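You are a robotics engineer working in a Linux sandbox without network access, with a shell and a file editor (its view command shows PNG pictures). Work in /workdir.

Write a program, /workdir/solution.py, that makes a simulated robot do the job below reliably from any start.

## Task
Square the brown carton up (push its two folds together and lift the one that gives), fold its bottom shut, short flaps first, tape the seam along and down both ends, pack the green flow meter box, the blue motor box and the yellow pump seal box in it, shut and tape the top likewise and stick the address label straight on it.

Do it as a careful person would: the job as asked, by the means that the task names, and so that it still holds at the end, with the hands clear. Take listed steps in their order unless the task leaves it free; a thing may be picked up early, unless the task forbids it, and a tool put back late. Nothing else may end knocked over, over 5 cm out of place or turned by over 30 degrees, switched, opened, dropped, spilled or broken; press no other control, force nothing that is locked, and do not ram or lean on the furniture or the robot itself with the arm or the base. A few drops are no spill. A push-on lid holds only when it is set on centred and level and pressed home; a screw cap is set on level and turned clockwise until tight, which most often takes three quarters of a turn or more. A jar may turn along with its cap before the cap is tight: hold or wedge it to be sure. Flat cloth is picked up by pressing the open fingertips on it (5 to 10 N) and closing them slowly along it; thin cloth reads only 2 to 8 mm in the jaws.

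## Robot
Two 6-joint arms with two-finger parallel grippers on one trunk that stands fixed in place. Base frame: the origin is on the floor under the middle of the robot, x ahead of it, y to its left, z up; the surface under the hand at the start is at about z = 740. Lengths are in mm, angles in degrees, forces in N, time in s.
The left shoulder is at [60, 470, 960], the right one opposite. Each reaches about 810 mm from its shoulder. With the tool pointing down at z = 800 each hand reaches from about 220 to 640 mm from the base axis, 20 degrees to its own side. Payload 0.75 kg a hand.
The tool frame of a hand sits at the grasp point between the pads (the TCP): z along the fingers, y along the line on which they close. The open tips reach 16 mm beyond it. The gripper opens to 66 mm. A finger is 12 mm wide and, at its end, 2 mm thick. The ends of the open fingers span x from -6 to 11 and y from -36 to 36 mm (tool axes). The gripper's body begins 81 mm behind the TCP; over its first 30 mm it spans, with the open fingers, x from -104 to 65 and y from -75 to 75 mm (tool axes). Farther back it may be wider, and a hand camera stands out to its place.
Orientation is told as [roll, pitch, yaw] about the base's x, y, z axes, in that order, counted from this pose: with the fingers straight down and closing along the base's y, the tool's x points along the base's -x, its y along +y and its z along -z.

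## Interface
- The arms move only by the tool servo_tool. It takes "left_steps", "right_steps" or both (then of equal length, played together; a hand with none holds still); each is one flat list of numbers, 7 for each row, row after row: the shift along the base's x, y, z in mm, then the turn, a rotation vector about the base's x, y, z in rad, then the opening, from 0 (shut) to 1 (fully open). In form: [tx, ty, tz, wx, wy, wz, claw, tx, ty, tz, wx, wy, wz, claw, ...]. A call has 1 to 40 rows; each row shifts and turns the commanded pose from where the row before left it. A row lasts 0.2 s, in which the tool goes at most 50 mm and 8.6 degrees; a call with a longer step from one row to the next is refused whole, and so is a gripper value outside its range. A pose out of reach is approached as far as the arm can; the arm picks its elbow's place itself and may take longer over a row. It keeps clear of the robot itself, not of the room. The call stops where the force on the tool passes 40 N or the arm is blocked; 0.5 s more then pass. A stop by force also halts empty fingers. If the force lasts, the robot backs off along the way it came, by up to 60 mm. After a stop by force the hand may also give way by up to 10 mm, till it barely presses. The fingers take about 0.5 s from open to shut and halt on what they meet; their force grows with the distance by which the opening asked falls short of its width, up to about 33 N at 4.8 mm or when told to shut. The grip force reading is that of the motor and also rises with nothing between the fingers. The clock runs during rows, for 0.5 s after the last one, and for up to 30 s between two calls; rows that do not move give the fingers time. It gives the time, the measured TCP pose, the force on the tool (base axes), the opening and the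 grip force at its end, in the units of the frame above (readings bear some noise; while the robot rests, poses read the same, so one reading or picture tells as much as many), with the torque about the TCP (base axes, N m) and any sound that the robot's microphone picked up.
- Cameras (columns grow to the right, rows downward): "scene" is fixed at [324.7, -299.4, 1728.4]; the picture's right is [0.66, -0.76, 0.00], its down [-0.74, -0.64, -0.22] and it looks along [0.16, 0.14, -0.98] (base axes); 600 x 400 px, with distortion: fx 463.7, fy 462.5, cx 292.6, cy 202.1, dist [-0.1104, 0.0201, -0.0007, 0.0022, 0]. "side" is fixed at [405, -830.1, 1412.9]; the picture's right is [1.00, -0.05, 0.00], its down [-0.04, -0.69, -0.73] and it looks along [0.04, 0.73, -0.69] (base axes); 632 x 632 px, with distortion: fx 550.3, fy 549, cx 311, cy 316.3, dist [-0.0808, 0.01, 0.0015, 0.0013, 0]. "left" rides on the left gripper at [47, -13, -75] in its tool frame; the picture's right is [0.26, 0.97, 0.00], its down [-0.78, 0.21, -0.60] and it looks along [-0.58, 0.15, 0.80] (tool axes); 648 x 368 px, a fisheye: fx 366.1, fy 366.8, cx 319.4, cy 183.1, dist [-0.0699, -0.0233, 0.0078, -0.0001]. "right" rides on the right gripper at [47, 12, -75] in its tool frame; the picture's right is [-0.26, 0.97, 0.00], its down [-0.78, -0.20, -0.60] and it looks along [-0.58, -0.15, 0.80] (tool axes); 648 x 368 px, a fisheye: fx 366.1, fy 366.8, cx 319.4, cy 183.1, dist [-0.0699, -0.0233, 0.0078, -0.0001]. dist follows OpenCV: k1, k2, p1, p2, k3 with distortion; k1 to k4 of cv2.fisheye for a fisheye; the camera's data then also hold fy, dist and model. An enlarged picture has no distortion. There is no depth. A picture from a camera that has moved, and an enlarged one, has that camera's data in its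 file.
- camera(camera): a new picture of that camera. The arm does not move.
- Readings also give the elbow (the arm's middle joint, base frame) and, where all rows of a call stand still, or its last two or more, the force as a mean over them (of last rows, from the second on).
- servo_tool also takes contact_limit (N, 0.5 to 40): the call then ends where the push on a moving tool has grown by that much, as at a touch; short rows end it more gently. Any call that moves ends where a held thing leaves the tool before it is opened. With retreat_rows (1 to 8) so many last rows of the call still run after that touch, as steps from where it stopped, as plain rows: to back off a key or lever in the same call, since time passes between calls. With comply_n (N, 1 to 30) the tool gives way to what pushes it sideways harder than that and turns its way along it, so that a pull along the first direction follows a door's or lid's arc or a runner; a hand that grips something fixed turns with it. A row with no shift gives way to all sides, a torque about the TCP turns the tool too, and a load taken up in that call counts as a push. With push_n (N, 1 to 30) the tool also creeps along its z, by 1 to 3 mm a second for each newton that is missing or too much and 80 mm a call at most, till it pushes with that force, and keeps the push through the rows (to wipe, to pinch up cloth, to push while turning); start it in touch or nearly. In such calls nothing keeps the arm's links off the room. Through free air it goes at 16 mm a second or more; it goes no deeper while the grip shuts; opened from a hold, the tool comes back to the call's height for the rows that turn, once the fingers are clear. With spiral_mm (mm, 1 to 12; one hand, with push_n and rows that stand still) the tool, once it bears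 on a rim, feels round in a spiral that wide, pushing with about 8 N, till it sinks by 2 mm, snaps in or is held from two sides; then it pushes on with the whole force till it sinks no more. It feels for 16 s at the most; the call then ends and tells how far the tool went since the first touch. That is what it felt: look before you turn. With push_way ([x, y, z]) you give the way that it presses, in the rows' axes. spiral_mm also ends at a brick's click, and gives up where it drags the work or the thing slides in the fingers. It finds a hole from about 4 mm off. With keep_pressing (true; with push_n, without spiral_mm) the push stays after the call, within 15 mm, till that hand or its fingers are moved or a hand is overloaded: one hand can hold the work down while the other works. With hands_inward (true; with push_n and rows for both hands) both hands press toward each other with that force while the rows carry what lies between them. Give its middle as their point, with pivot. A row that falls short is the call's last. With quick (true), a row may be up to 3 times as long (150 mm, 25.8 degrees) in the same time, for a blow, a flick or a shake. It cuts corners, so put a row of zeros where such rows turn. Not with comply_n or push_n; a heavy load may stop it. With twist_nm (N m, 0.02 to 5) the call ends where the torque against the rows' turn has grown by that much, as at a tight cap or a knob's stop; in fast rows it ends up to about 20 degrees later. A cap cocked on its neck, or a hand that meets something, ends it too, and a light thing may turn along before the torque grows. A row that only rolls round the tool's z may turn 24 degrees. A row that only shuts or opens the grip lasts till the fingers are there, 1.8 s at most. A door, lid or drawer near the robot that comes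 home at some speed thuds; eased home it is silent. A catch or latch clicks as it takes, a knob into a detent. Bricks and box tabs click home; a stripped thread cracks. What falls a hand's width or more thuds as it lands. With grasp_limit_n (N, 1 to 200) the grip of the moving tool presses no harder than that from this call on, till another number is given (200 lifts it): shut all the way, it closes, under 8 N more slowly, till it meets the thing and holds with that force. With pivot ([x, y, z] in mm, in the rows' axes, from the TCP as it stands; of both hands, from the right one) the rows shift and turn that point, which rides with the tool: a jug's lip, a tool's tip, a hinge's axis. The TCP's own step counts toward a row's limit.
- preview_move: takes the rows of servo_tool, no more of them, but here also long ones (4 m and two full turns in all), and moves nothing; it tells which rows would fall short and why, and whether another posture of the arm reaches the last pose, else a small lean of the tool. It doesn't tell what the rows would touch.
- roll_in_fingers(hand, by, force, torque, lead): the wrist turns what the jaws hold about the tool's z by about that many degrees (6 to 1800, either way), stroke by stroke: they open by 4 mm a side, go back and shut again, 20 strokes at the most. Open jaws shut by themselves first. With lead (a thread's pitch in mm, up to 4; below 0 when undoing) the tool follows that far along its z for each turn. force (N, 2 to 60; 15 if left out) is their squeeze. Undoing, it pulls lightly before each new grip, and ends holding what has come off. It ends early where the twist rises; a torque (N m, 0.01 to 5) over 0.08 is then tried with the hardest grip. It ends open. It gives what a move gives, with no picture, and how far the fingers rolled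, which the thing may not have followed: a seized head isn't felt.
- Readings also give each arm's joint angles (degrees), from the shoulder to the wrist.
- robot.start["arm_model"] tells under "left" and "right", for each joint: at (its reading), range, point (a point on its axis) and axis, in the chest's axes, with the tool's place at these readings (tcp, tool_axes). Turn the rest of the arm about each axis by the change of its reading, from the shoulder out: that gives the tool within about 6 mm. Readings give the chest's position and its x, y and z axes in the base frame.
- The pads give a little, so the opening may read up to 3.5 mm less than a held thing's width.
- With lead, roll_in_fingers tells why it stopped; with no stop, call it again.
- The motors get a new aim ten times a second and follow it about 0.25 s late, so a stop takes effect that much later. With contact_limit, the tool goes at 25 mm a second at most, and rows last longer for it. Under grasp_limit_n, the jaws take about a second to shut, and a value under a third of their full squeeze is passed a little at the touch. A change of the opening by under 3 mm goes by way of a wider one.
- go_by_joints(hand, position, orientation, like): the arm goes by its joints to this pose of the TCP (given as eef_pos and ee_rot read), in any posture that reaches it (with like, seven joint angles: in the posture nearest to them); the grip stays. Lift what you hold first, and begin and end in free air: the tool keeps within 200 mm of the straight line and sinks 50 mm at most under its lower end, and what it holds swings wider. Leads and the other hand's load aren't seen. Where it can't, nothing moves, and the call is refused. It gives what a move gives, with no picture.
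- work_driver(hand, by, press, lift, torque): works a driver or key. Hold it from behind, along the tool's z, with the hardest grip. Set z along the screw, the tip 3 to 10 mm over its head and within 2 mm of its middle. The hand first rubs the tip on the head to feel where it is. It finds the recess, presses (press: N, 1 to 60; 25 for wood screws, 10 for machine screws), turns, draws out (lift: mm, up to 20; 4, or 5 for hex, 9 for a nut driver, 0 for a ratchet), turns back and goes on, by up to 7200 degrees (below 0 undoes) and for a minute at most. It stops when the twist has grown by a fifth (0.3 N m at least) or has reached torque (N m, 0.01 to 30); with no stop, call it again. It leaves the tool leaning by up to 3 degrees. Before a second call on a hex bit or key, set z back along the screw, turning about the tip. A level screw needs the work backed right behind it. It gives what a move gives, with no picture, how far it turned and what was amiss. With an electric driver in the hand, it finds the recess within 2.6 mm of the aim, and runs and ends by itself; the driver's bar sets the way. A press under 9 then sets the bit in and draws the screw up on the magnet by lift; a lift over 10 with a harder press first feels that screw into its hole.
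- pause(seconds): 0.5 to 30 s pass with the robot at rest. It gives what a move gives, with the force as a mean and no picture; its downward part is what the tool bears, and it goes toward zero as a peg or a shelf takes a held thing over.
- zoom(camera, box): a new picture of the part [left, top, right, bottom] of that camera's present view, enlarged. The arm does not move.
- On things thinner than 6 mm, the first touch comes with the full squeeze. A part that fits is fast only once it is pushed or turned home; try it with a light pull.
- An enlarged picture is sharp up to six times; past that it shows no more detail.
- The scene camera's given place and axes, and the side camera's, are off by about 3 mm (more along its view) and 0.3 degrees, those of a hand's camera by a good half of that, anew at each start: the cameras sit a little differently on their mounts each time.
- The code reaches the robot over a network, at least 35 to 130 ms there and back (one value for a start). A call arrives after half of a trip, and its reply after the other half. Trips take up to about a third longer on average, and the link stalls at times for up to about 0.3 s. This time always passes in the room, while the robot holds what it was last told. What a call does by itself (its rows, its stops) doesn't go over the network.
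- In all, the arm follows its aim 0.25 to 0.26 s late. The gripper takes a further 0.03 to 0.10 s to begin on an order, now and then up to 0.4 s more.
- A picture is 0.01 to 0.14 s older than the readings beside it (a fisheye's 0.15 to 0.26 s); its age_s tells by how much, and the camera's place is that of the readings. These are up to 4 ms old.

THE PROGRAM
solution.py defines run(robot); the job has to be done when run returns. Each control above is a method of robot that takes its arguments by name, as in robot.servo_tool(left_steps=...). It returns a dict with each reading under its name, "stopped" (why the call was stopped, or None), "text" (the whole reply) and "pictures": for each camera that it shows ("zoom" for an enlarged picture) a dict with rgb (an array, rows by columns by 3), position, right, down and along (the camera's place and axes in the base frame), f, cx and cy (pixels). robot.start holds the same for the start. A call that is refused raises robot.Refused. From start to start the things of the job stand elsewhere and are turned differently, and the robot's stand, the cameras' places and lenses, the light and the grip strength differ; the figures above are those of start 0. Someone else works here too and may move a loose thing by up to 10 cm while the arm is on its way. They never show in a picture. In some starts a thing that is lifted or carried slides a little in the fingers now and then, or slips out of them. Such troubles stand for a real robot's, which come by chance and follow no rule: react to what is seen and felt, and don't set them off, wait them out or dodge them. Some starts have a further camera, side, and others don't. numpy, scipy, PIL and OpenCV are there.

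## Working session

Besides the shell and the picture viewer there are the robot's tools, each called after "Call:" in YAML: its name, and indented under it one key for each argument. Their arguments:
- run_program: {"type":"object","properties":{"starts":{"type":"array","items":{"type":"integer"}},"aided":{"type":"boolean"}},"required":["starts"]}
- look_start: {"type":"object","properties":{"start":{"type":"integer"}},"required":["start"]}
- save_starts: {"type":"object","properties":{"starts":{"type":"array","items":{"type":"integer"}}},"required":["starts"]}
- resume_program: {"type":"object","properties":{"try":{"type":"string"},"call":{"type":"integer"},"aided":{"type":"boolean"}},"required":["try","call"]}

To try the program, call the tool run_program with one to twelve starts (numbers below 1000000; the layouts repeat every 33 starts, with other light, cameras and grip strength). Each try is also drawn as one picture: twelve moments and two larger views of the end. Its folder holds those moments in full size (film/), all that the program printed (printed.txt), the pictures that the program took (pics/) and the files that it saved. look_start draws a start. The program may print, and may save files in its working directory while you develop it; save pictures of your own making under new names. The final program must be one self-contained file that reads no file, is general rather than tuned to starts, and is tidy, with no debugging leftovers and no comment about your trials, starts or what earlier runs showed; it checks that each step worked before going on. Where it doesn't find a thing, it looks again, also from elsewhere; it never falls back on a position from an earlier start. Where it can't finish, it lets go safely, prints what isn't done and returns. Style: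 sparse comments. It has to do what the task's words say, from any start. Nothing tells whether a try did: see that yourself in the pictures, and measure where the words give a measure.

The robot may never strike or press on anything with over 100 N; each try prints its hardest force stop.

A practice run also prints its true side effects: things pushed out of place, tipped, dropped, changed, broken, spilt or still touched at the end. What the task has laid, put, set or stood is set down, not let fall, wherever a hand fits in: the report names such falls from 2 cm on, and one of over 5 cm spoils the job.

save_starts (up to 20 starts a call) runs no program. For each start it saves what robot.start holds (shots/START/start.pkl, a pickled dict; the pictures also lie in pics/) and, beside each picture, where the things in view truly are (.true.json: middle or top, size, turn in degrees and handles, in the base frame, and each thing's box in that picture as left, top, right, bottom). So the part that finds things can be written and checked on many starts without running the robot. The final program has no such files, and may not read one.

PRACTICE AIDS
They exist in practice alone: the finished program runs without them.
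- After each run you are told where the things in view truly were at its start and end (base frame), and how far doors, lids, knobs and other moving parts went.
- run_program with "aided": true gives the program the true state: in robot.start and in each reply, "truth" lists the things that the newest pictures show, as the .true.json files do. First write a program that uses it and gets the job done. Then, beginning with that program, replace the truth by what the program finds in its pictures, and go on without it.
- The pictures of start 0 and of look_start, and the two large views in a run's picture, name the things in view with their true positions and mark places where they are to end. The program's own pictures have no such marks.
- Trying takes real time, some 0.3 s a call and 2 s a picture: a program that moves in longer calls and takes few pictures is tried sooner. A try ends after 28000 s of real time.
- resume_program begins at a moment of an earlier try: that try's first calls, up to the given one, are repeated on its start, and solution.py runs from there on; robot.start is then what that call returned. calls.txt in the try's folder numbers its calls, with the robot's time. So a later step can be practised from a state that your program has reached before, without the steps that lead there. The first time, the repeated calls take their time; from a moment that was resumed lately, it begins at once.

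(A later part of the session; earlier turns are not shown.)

```bash
cd /workdir; ls; wc -l src/*.py
```

```text
__pycache__
chk.py
dev.py
devsol.py
dry.py
eng.py
ex.py
exp_grip.py
exp_gun.py
exp_long.py
exp_overbend.py
exp_pop.py
exp_pop2.py
fitk.py
lay.pkl
lib.py
log.pkl
main.py
mk
mklay.py
pics
py
rl
runs
sh.py
shots
solution.py
src
st
start0
stats.py
stop.txt
t1.py
t10.py
t11.py
t12.py
t13.py
t14.py
t15.py
t2.py
t3.py
t4.py
t5.py
t6.py
t7.py
t8.py
t9.py
tab.py
v
  146 src/a_geometry.py
  259 src/b_arms.py
  176 src/c_sight.py
  148 src/d_things.py
  158 src/e_eyes.py
  241 src/f_boxes.py
  251 src/g_flat.py
  193 src/h_flaps.py
  141 src/i_tape.py
   68 src/j_job.py
 1781 total
```

```bash
cd /workdir; cat src/i_tape.py; cat devsol.py
```

```text
# ---------------------------------------------------------------- the tape and the label

GUN_GRASP = Pose((-40, -17, -5), down(0, 47, 180))      # the handle's tail bears against the hand
GUN_PARTS = {"roll": Block(Pose(ROLL), (106, 106, 58)), "handle": Block(Pose(HANDLE), (128, 28, 30)),
             "nose": Block(Pose((118, -34, 0)), (72, 60, 58))}
TOP, END, WHEEL = LONG_HINGE + CARD, LONG + CARD, 12.0


class Taper(Folder):
    def lay_gun(self, pose):
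        self.gun = pose
        self.things.update({name: Block(pose @ part.pose, part.size) for name, part in GUN_PARTS.items()})

    def hold_gun(self, grasp):
        self.held[self.right] = "gun", Block(grasp.inverse(), NONE)
        points = np.vstack([part.points() for part in GUN_PARTS.values()])
        self.right.take_up(grasp.local(points), 3.5, grasp.local(ROLLER))

    def gun_grasp(self):
        """At the handle, twisted a little where the wrist would be at its end; the jaws then turn the gun."""
        for twist in (0, 4, -4, 8, -8, 12, -12, 16, -16):
            pose = self.gun @ Pose(GUN_GRASP.p, turn(Z, twist) @ GUN_GRASP.R)
            way = [self.right.ik(pose + Z * up) for up in (0, 45, 90)]
            if all(q is not None and self.right.slack(q) > 4 and q[3] * way[0][3] > 0 for q in way):
                return pose
        raise Trouble("the right hand does not reach the tape gun")

    def take_gun(self):
        arm = self.right
        for _ in range(5):
            was = self.gun
            self.send(arm, Aim(self.gun_grasp() + Z * 90, JAW))
            self.lay_gun(self.search(find_gun, was.p, "the tape gun"))
            if norm(self.gun.p - was.p) > 25 or norm(arm.pose.p - was.p) > 160:
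                continue
            pose = self.gun_grasp()
            self.send(arm, Aim(pose + Z * 50), *GUN_PARTS)
            self.fly(arm, Aim(pose + Z * 40), within=2.5)
            self.go(arm, Aim(pose), speed=70)
            if 17 < self.grip(arm, 0) < 27:
                self.gun = pose @ GUN_GRASP.inverse()
                self.hold_gun(Pose(GUN_GRASP.p, turn(Y, -4) @ GUN_GRASP.R))
                for name in GUN_PARTS:
                    del self.things[name]
                try:
                    self.go(arm, Aim(pose + Z * 25), speed=40)
                    self.fly(arm, Aim(pose + Z * 90), speed=80)
                    return
                except Slipped:
                    self.lay_gun(self.gun)
            self.release(arm, JAW)
            self.fly(arm, Aim(pose + Z * 90))
            self.rest(arm)
            self.lay_gun(self.search(find_gun, was.p, "the tape gun"))
        raise Trouble("the right hand does not get hold of the tape gun")

    def see_gun(self, *arms):
        """Finds how the gun sits in the hand."""
        pose = self.right.pose @ self.held[self.right][1].pose
        found = fit(self.look(*arms), lambda x: gun_model(pose @ Pose(GUN_GRASP.p) @ nudge(x) @ Pose(-GUN_GRASP.p)),
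                    np.zeros(6), (5, 4, 4, 2, 4, 3))
        if found.share > 0.45 and found.length > 120:
            pose = pose @ Pose(GUN_GRASP.p) @ nudge(found.x) @ Pose(-GUN_GRASP.p)
            self.hold_gun(pose.inverse() @ self.right.pose)

    def return_gun(self):
        arm = self.right
        self.send(arm, Aim(self.gun @ self.held[arm][1].pose.inverse() + Z * 70), speed=150)
        self.see_gun()
        pose = self.gun @ self.held[arm][1].pose.inverse()
        self.fly(arm, Aim(pose + Z * 25), within=3)
        self.go(arm, Aim(pose, None, -Z * 5), speed=40)
        self.release(arm, JAW)
        self.lay_gun(self.gun)
        self.fly(arm, Aim(pose + Z * 90), speed=100)

    def roller(self, u, w, lean, push=0, press=0):
        """The roller's axis over the seam, w above the top, the handle leaning toward the near end."""
        box = self.carton
        R = box.R @ turn(Y, -lean) @ np.column_stack([-Z, X, -Y])
        gun = Pose(box(u, 0, TOP + w) - R @ ROLLER, R)
        return Aim(gun @ self.held[self.right][1].pose.inverse(), None, box.u * push - Z * press)

    def tape(self):
        left, right, roller, far = self.left, self.right, self.roller, END + WHEEL
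        self.take_gun()
        self.send(right, roller(far + 35, 30, 13), speed=150)
        self.see_carton()
        box = self.carton
        self.send(left, over_seam(box, 75, JAW))
        self.see_gun(left)
        self.glide(over_seam(box, 55, JAW), roller(far + 30, 15, 13), within=3)
        self.go(left, [over_seam(box, 40), over_seam(box, 15, JAW, 6), over_seam(box, 0, 50, 11)], speed=60)
        self.see_gun(left)
        self.fly(right, [roller(far + 30, -52, 13), roller(far + 18, -52, 13)], within=2.5)
        for step in ((far, -52, 13, -4), (far, -20, 13, -4), (far, 0, 13, -4), (far - 4, 9, 14, -3, 2),
                     (END, WHEEL, 15, -2, 4), (80, WHEEL, 15, -2, 4), (45, WHEEL, 15, -1, 5)):
            self.go(right, roller(*step), speed=35)
        self.fly(left, [over_seam(box, 25), over_seam(box, 40, aside=110), beside_seam(box, 30, aside=40),
                        beside_seam(box, 15)])
        self.go(left, beside_seam(box, force=11), speed=60)
        for step in ((0, WHEEL, 26, -2, 4), (-50, WHEEL, 34, -2, 4), (-95, WHEEL, 40, -2, 4), (-END - 4, WHEEL, 42, -2, 3),
                     (-far - 8, 6, 46, -2, 1), (-far - 16, -10, 50, -1, 1), (-far - 12, -22, 52, 0, 1),
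                     (-far, -24, 52, 3, 1), (-far, -38, 52, 3.5, 1), (-far, -54, 52, 3.5, 1)):
            self.go(right, roller(*step), speed=35)
        self.heard = ""
        for out in range(25, 190, 20):
            self.go(right, roller(-far - out, min(-48 + out / 3, -15), 45), speed=50)
            if "snap" in self.heard:
                break
        else:
            raise Trouble("the tape does not come off the gun")
        self.fly(left, [beside_seam(box, 25), beside_seam(box, 60, aside=100)])
        self.fly(right, [roller(-far - 70, 40, 40), roller(-far - 30, 90, 30)])
        self.stand(box, (90, 90, 90, 90))
        self.rest(left)
        self.return_gun()
        self.rest(right)

    def label_pinch(self, place, out=0, up=0, width=None, tilt=22):
        way = place.u * cos(tilt) - Z * sin(tilt)
        return tips(place(15 - LABEL[0] / 2 - out, 0, up), axes(way, Z), width)

    def stick_label(self):
        left, right = self.left, self.right
        self.see_carton()
        label = self.label
        self.send(left, self.label_pinch(label, 45, 4, 26))
        self.fly(left, self.label_pinch(label, 30, 4), within=2)
        self.go(left, self.label_pinch(label), speed=40)
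        self.grip(left, 0)
        del self.things["label"]
        self.go(left, [self.label_pinch(label, 20, 6), self.label_pinch(label, 85, 25)], speed=40)
        self.fly(left, self.label_pinch(label, 85, 90))
        place = self.carton @ Pose((0, 38, TOP))
        self.send(left, self.label_pinch(place, 0, 70, tilt=30))
        self.look(left)
        self.fly(left, self.label_pinch(place, 0, 35, tilt=30), within=2)
        self.go(left, self.label_pinch(place, 0, 6, tilt=30), speed=40)
        self.look(left)
import sys; sys.path.insert(0,'/workdir')
from dev import *
STOP=open('/workdir/stop.txt').read().strip()
class D(DevMixin,Job):
    def a(s): s.rest(); s.see_carton(); s.fold_shorts(); s.rest()
    def b(s): s.see_carton(); s.fold_longs(); s.rest(); s.see_carton(); s.need_shut()
    def need_shut(s):
        T=s.robot.fresh; e='top' if s.upright else 'bottom'; a=[T[k+' '+e+' flap']['now'] for k in('front','back') if k+' '+e+' flap' in T]
        log('FLAPS',I(s.flaps),'true',a)
        if a and min(a)<40: raise Trouble('not shut')
    def see_gun(s,*a):
        s.look(*a,s.right); E=s.right.pose@s.held[s.right][1].pose
        if 'red tape gun' in s.robot.fresh: s.hold_gun(true_gun(s.robot.fresh,E.w).inverse()@s.right.pose)
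    def steps(s):
        return [('survey',s.survey),('room',s.line_up),('square',s.square_up),('stand',s.stand_up),('shorts1',s.a),('shut1',s.b),('tape1',s.tape),('flip',s.turn_over),
                ('splay',s.splay),*[(c,lambda c=c:s.pack(c)) for c in SLOTS],('unsplay',lambda:(s.see_carton(),s.unsplay())),('shorts2',s.a),('shut2',s.b),('tape2',s.tape),('label',s.stick_label)]
def run(robot):
    s,name=D.begin(robot); S=s.steps(); N=[n for n,_ in S]
    for n,f in S[N.index(name)+1 if name else 0:]:
        try: f()
        except Exception as e:
            tb=traceback.format_exc(); log(tb); print(n,repr(e)[:200],[f.lineno for f in traceback.extract_tb(e.__traceback__)][1:4]); s.look(); return
        s.mark(n)
        if n==STOP: return
```

```bash
cd /workdir; cat src/a_geometry.py src/b_arms.py
```

```text
"""Squares, tapes, packs, shuts and labels the carton. Millimetres, degrees and newtons throughout."""
import copy
import itertools
import re
from collections import namedtuple

import cv2
import numpy as np

X, Y, Z = np.eye(3)
NONE = np.zeros(3)
HANDS = ("left", "right")
TABLE = 740.0


class Trouble(Exception):
    pass


class Slipped(Trouble):
    pass


# ---------------------------------------------------------------- geometry

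def vec(*v):
    return np.array(v, float)


def norm(v):
    return float(np.linalg.norm(v))


def unit(v):
    return v / norm(v)


def sin(a):
    return np.sin(np.radians(a))


def cos(a):
    return np.cos(np.radians(a))


def wrap(a, period=360):
    return (a + period / 2) % period - period / 2


def heading(v):
    return float(np.degrees(np.arctan2(v[1], v[0])))


def spin(v):
    return cv2.Rodrigues(np.radians(v))[0]


def turn(axis, angle):
    return spin(unit(axis) * angle)


def between(R0, R1):
    return np.degrees(cv2.Rodrigues(R1 @ R0.T)[0].ravel())


def axes(z, y):
    z = unit(z)
    y = unit(y - z * (y @ z))
    return np.column_stack([np.cross(y, z), y, z])


def down(head, tilt=0, roll=0):
    """The tool's axes with the fingers down, leaning by tilt so that they point toward the heading."""
    return turn(Z, head) @ turn(Y, -tilt) @ turn(Z, roll) @ np.diag([-1.0, 1, -1])


class Pose:
    def __init__(self, p, R=np.eye(3)):
        self.p, self.R = np.array(p, float), R
        self.u, self.v, self.w = R.T

    def __call__(self, u, v=0, w=0):
        return self.p + self.R @ (u, v, w)

    def __matmul__(self, other):
        return Pose(self(*other.p), self.R @ other.R)

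    def __add__(self, shift):
        return Pose(self.p + shift, self.R)

    def __sub__(self, shift):
        return Pose(self.p - shift, self.R)

    @property
    def yaw(self):
        return heading(self.u)

    def inverse(self):
        return Pose(-self.p @ self.R, self.R.T)

    def world(self, points):
        return points @ self.R.T + self.p

    def local(self, points):
        return (points - self.p) @ self.R

    def toward(self, other, t):
        return Pose(self.p + (other.p - self.p) * t, spin(between(self.R, other.R) * t) @ self.R)


def level(x, y, z, yaw):
    return Pose((x, y, z), turn(Z, yaw))


def nudge(x):
    return Pose(x[:3], spin(x[3:6]))


def cuboid(size, middle=NONE):
    face = vec([-1, -1, 1], [1, -1, 1], [1, 1, 1], [-1, 1, 1])
    return np.array([np.roll(face * (1, 1, s), k, 1) for k in range(3) for s in (1, -1)]) * size / 2 + middle


def frustum(low, high, n):
    """Points through the solid between two rectangles, each given as (x0, x1, y0, y1, z)."""
    return np.array([(x, y, r[4]) for r in np.linspace(low, high, n[2])
                     for x in np.linspace(r[0], r[1], n[0]) for y in np.linspace(r[2], r[3], n[1])])


class Block:
    def __init__(self, pose, size):
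        self.pose, self.size = pose, np.array(size, float)

    def gap(self, points):
        d = np.abs(self.pose.local(points)) - self.size / 2
        return float((np.linalg.norm(np.maximum(d, 0), axis=-1) + np.minimum(d.max(-1), 0)).min())

    def points(self):
        a, b, c = self.size / 2
        n = np.clip(self.size // 25 + 2, 2, 12).astype(int)
        return self.pose.world(frustum((-a, a, -b, b, -c), (-a, a, -b, b, c), n))


def clearance(points, blocks):
    return min((b.gap(points) for b in blocks), default=1e3)


# ---------------------------------------------------------------- the arms

UPPER, ELBOW_SET, FORE, HAND, TIP, JAW = 305.9, 11.31, 300.0, 199.7, 16.0, 66.0
REACH = 599.0
LIMITS = vec([-172, -101, 6, -172, -102, -172], [172, 68, 174, 172, 123, 172])
STIFFNESS = vec(70, 250, 180, 28, 45, 6.5) * np.pi / 180     # N m per degree
FRICTION = vec(0.27, 0.66, 0.5, 0.22, 0.15, 0.36)            # degrees by which a joint trails
SAG = vec(0, 3.3, 1.3, 5.3, 3.5, 0)                          # degrees per metre of lever
REST = vec(-25, -18, 112, 0, 80, 0)
BODY = [frustum((-22, 28, -76, 76, -78), (-22, 28, -76, 76, -110), (3, 8, 2)),
        frustum((28, 62, -28, 28, -74), (28, 62, -28, 28, -96), (2, 3, 2)),
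        frustum((-107, -54, -27, 27, -93), (-117, -30, -27, 27, -116), (4, 3, 2)),
        frustum((-100, -30, -27, 27, -126), (-80, -30, -27, 27, -136), (3, 3, 2)),
        frustum((-35, 35, -35, 35, -110), (-35, 35, -35, 35, -225), (3, 3, 5))]

Aim = namedtuple("Aim", "pose width force", defaults=(None, NONE))


def tips(point, R, width=None, force=NONE):
    return Aim(Pose(point - TIP * R[:, 2], R), width, force)


def series(steps):
    return {hand: [step[hand] for step in steps] for hand in steps[0]}


def fingers(width):
    w = width / 2
    one = frustum((-6, 6, w, w + 2, TIP), (-28, 28, w, w + 30, -56), (3, 2, 7))
    return [one, one * (1, -1, 1)]


def reading(reply, hand):
    roll, pitch, yaw = reply[hand + "_ee_rot"]
    return Pose(reply[hand + "_eef_pos"], turn(Z, yaw) @ turn(Y, pitch) @ turn(X, roll) @ down(0))


class Arm:
    """One arm. Its true joint angles differ from the read ones by a bias and a flex, both found from pictures."""

    def __init__(self, hand, reply):
        self.hand, self.side = hand, 1 if hand == "right" else -1
        self.shoulder = vec(*reply["arm_model"][hand]["point"][1]) + reply["chest position"]
        self.error, self.way = np.zeros(10), np.zeros(6)
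        self.take_up()
        self.read(reply)
        self.lens = self.told.inverse() @ camera_pose(reply["pictures"][hand])
        self.opening = self.width
        self.anchor()

    def take_up(self, points=np.zeros((0, 3)), weight=0.0, nose=NONE):
        """Notes what the hand holds: points through it, its weight, and the point with which it presses."""
        self.carried, self.weight, self.nose = points, weight, nose

    def read(self, reply):
        self.told = reading(reply, self.hand)
        self.q = np.delete(vec(*reply[self.hand + "_joint angles"]), 2)
        self.width = reply[self.hand + "_width"]

    def chain(self, q):
        """The tool's pose, and a point and the axis of each joint."""
        waist = turn(Z, self.side * q[0])
        elbow = self.shoulder + waist @ (sin(q[1] + ELBOW_SET), 0, cos(q[1] + ELBOW_SET)) * UPPER
        fore = waist @ turn(Y, q[1] + q[2]) @ turn(Z, self.side * q[3])
        wrist = elbow + fore[:, 2] * FORE
        R = fore @ turn(Y, q[4]) @ turn(Z, self.side * q[5])
        return (Pose(wrist + R[:, 2] * HAND, R), vec(self.shoulder, self.shoulder, elbow, wrist, wrist, wrist),
                vec(Z * self.side, waist[:, 1], waist[:, 1], fore[:, 2] * self.side, fore[:, 1], R[:, 2] * self.side))

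    def fk(self, q):
        return self.chain(q)[0]

    def stretch(self, pose):
        return norm(pose(0, 0, -HAND) - self.shoulder)

    def ik(self, pose, bend=1):
        """Joint angles with the wrist bent the given way, or None."""
        w = pose(0, 0, -HAND) - self.shoulder
        d = norm(w)
        if not 150 < d < REACH + 3:
            return None
        lift = 90 - np.degrees(np.arcsin(w[2] / d))
        upper = lift - np.degrees(np.arccos((UPPER ** 2 + d * d - FORE ** 2) / (2 * UPPER * d))) - ELBOW_SET
        fore = lift + np.degrees(np.arccos((FORE ** 2 + d * d - UPPER ** 2) / (2 * FORE * d)))
        M = (turn(Z, heading(w)) @ turn(Y, fore)).T @ pose.R
        q = vec(self.side * heading(w), upper, fore - upper, self.side * heading(bend * M[:, 2]),
                bend * np.degrees(np.arccos(np.clip(M[2, 2], -1, 1))),
                self.side * heading(bend * M[2] * (-1, 1, 1)))
        return q if self.slack(q) > 0 else None

    def slack(self, q):
        """How far the joints are from their ends and the wrist from straight."""
        read = q - self.error[:6]
        return min((read - LIMITS[0]).min(), (LIMITS[1] - read).min(), read[4] * np.sign(q[4]) - 5)

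    def lean(self, pose, limit=REACH - 6):
        """The pose, tilted away from the shoulder as far as the reach needs."""
        axis = np.cross(pose.p - self.shoulder, Z)
        for angle in range(0, 70, 2):
            leaning = Pose(pose.p, turn(axis, angle) @ pose.R)
            if self.stretch(leaning) < limit:
                break
        return leaning

    def levers(self, q):
        pose, points, axis = self.chain(q)
        elbow, wrist, hand = points[2], points[3], pose(0, 0, 90 - HAND)
        masses = vec(hand, (elbow + wrist + hand) / 3, (wrist + hand) / 2, hand, hand, hand)
        return (np.cross(masses - points, -Z) * axis).sum(1) / 1000

    def bias(self, levers, error=None):
        error = self.error if error is None else error
        return error[:6] + np.r_[0, error[6:10], 0] * (levers - (0, 0.3, 0.2, 0, 0, 0))

    @property
    def actual(self):
        return self.q + self.bias(self.levers(self.q))

    @property
    def pose(self):
        return self.fk(self.actual) @ self.fk(self.q).inverse() @ self.told

    @property
    def tip(self):
        return self.pose(0, 0, TIP)

    def cloud(self, width=None):
        return np.vstack(BODY + fingers(self.opening if width is None else width) + [self.carried])

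    def give(self, q, force):
        """How far the joints' commands lie from q while the tool is there and exerts the force, friction aside."""
        (pose, points, axis), levers = self.chain(q), self.levers(q)
        moment = np.cross(pose(*self.nose) - points, force) + np.cross(pose(*self.nose / 3) - points, Z * self.weight)
        torque = (moment * axis).sum(1) / 1000
        return torque / STIFFNESS - SAG * levers - self.bias(levers)

    def anchor(self):
        """At rest in free air the readings tell where the command stands."""
        self.joints, self.force = self.actual, NONE
        self.drive = self.joints + self.give(self.joints, NONE)
        self.sent = self.fk(self.drive + FRICTION * self.way)

    def command(self, q, force):
        drive = q + self.give(q, force)
        self.way = np.clip(self.way + (drive - self.drive) / 0.08, -1, 1)
        self.joints, self.force, self.drive = q, force, drive
        return self.fk(drive + FRICTION * self.way)

    @property
    def goal(self):
        return self.fk(self.joints)


class Arms:
    def __init__(self, robot):
        self.robot = robot
        self.left, self.right = (Arm(hand, robot.start) for hand in HANDS)
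        self.both = (self.left, self.right)
        self.heard = ""

    def take(self, reply):
        for arm in self.both:
            arm.read(reply)
        self.heard += " ".join(re.findall(r"heard.*", reply["text"]))
        return reply

    def wait(self, seconds):
        self.take(self.robot.pause(seconds=seconds))

    def play(self, tracks, **options):
        """Runs lists of (joints, width, force), an entry to a row. False if the call was stopped."""
        poses = {arm: [arm.sent] + [arm.command(q, force) for q, _, force in track] for arm, track in tracks.items()}
        rows = {arm: [] for arm in tracks}
        for i in range(len(next(iter(tracks.values())))):
            steps = {arm: (P[i + 1].p - P[i].p, between(P[i].R, P[i + 1].R)) for arm, P in poses.items()}
            n = int(max(max(norm(shift) / 49.5, norm(angle) / 8.5) for shift, angle in steps.values())) + 1
            for arm, (shift, angle) in steps.items():
                rows[arm] += [np.r_[shift / n, np.radians(angle) / n, np.clip(tracks[arm][i][1] / JAW, 0, 1)]] * n
        for first in range(0, len(next(iter(rows.values()))), 40):
            steps = {arm.hand + "_steps": np.ravel(r[first:first + 40]).tolist() for arm, r in rows.items()}
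            stopped = self.take(self.robot.servo_tool(**steps, **options))["stopped"]
            if stopped:
                found = re.search(r"row (\d+)", stopped)
                for arm, r in rows.items():
                    self.halted(arm, r[:first + (int(found[1]) if found else 1)], "row's line" in stopped)
                if "left the tool" in stopped:
                    raise Slipped("a thing slipped out of the fingers")
                if "as was asked" not in stopped:
                    raise Trouble("the %s" % stopped.split(";")[0].replace("stopped", "arm stopped", 1))
                return False
        for arm in tracks:
            arm.sent, arm.opening = poses[arm][-1], tracks[arm][-1][1]
        return True

    @staticmethod
    def halted(arm, rows, on_line):
        sent = arm.sent
        for row in rows:
            sent = Pose(sent.p + row[:3], spin(np.degrees(row[3:6])) @ sent.R)
        line = rows[-1][:3]
        arm.anchor()
        arm.opening = rows[-1][6] * JAW
        arm.sent = sent + line * ((arm.told.p - sent.p) @ line) / (line @ line + 1e-9) if on_line else arm.told

    def move(self, left=None, right=None, speed=120, rate=36, **options):
        """Takes each hand along straight lines through its aims. Lists for two hands are played together."""
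        ways = {arm: way if isinstance(way, list) else [way] for arm, way in zip(self.both, (left, right)) if way}
        last = {arm: Aim(arm.goal, arm.opening, arm.force) for arm in ways}
        tracks = {arm: [] for arm in ways}
        for i in range(max(map(len, ways.values()))):
            aims = {arm: way[min(i, len(way) - 1)] for arm, way in ways.items()}
            n = int(max(max(norm(a.pose.p - last[arm].pose.p) / speed, norm(a.force - last[arm].force) / 25,
                            norm(between(last[arm].pose.R, a.pose.R)) / rate) for arm, a in aims.items()) * 5) + 1
            for arm, aim in aims.items():
                was = last[arm]
                last[arm] = aim = aim._replace(width=was.width if aim.width is None else aim.width)
                for t in np.arange(1, n + 1) / n:
                    q = arm.ik(arm.lean(was.pose.toward(aim.pose, t), REACH), np.sign(arm.joints[4]))
                    if q is None or np.abs(q - (tracks[arm][-1][0] if tracks[arm] else arm.joints)).max() > 60:
                        raise Trouble("the %s hand cannot reach %s" % (arm.hand, aim.pose.p.round()))
                    tracks[arm].append((q, aim.width, was.force + (aim.force - was.force) * t))
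        return self.play(tracks, **options)

    def go(self, arm, way, **options):
        return self.move(**{arm.hand: way}, **options)

    def glide(self, left=None, right=None, within=None, **options):
        """A move that ends in free air; with a tolerance, what is left of the error is taken out."""
        ways = {arm: way for arm, way in zip(self.both, (left, right)) if way}
        for _ in range(3):
            self.move(**{arm.hand: way for arm, way in ways.items()}, **options)
            goals = {arm: arm.goal for arm in ways}
            for arm in ways:
                arm.anchor()
            ways = {arm: Aim(g) for arm, g in goals.items() if within and norm(g.p - arm.pose.p) > within}
            if not ways:
                break

    def fly(self, arm, way, **options):
        self.glide(**{arm.hand: way}, **options)

    def sweep(self, routes, speed=210, rate=38):
        """Takes arms through lists of joint angles, in free air."""
        tracks = {arm: [] for arm in routes}
        for arm, route in routes.items():
            for q0, q1 in zip([arm.joints] + route, route):
                P = [arm.fk(q) for q in np.linspace(q0, q1, 6)]
                n = int(25 * max(max(norm(b.p - a.p) / speed, norm(between(a.R, b.R)) / rate)
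                                 for a, b in zip(P, P[1:]))) + 1
                tracks[arm] += [(q, arm.opening, NONE) for q in np.linspace(q0, q1, n + 1)[1:]]
        n = max(map(len, tracks.values())) + 1
        self.play({arm: track + track[-1:] * (n - len(track)) for arm, track in tracks.items()})
        for arm in routes:
            arm.anchor()

    def grip(self, arm, width):
        self.play({arm: [(arm.joints, width, arm.force)] * 2})
        return arm.width
```

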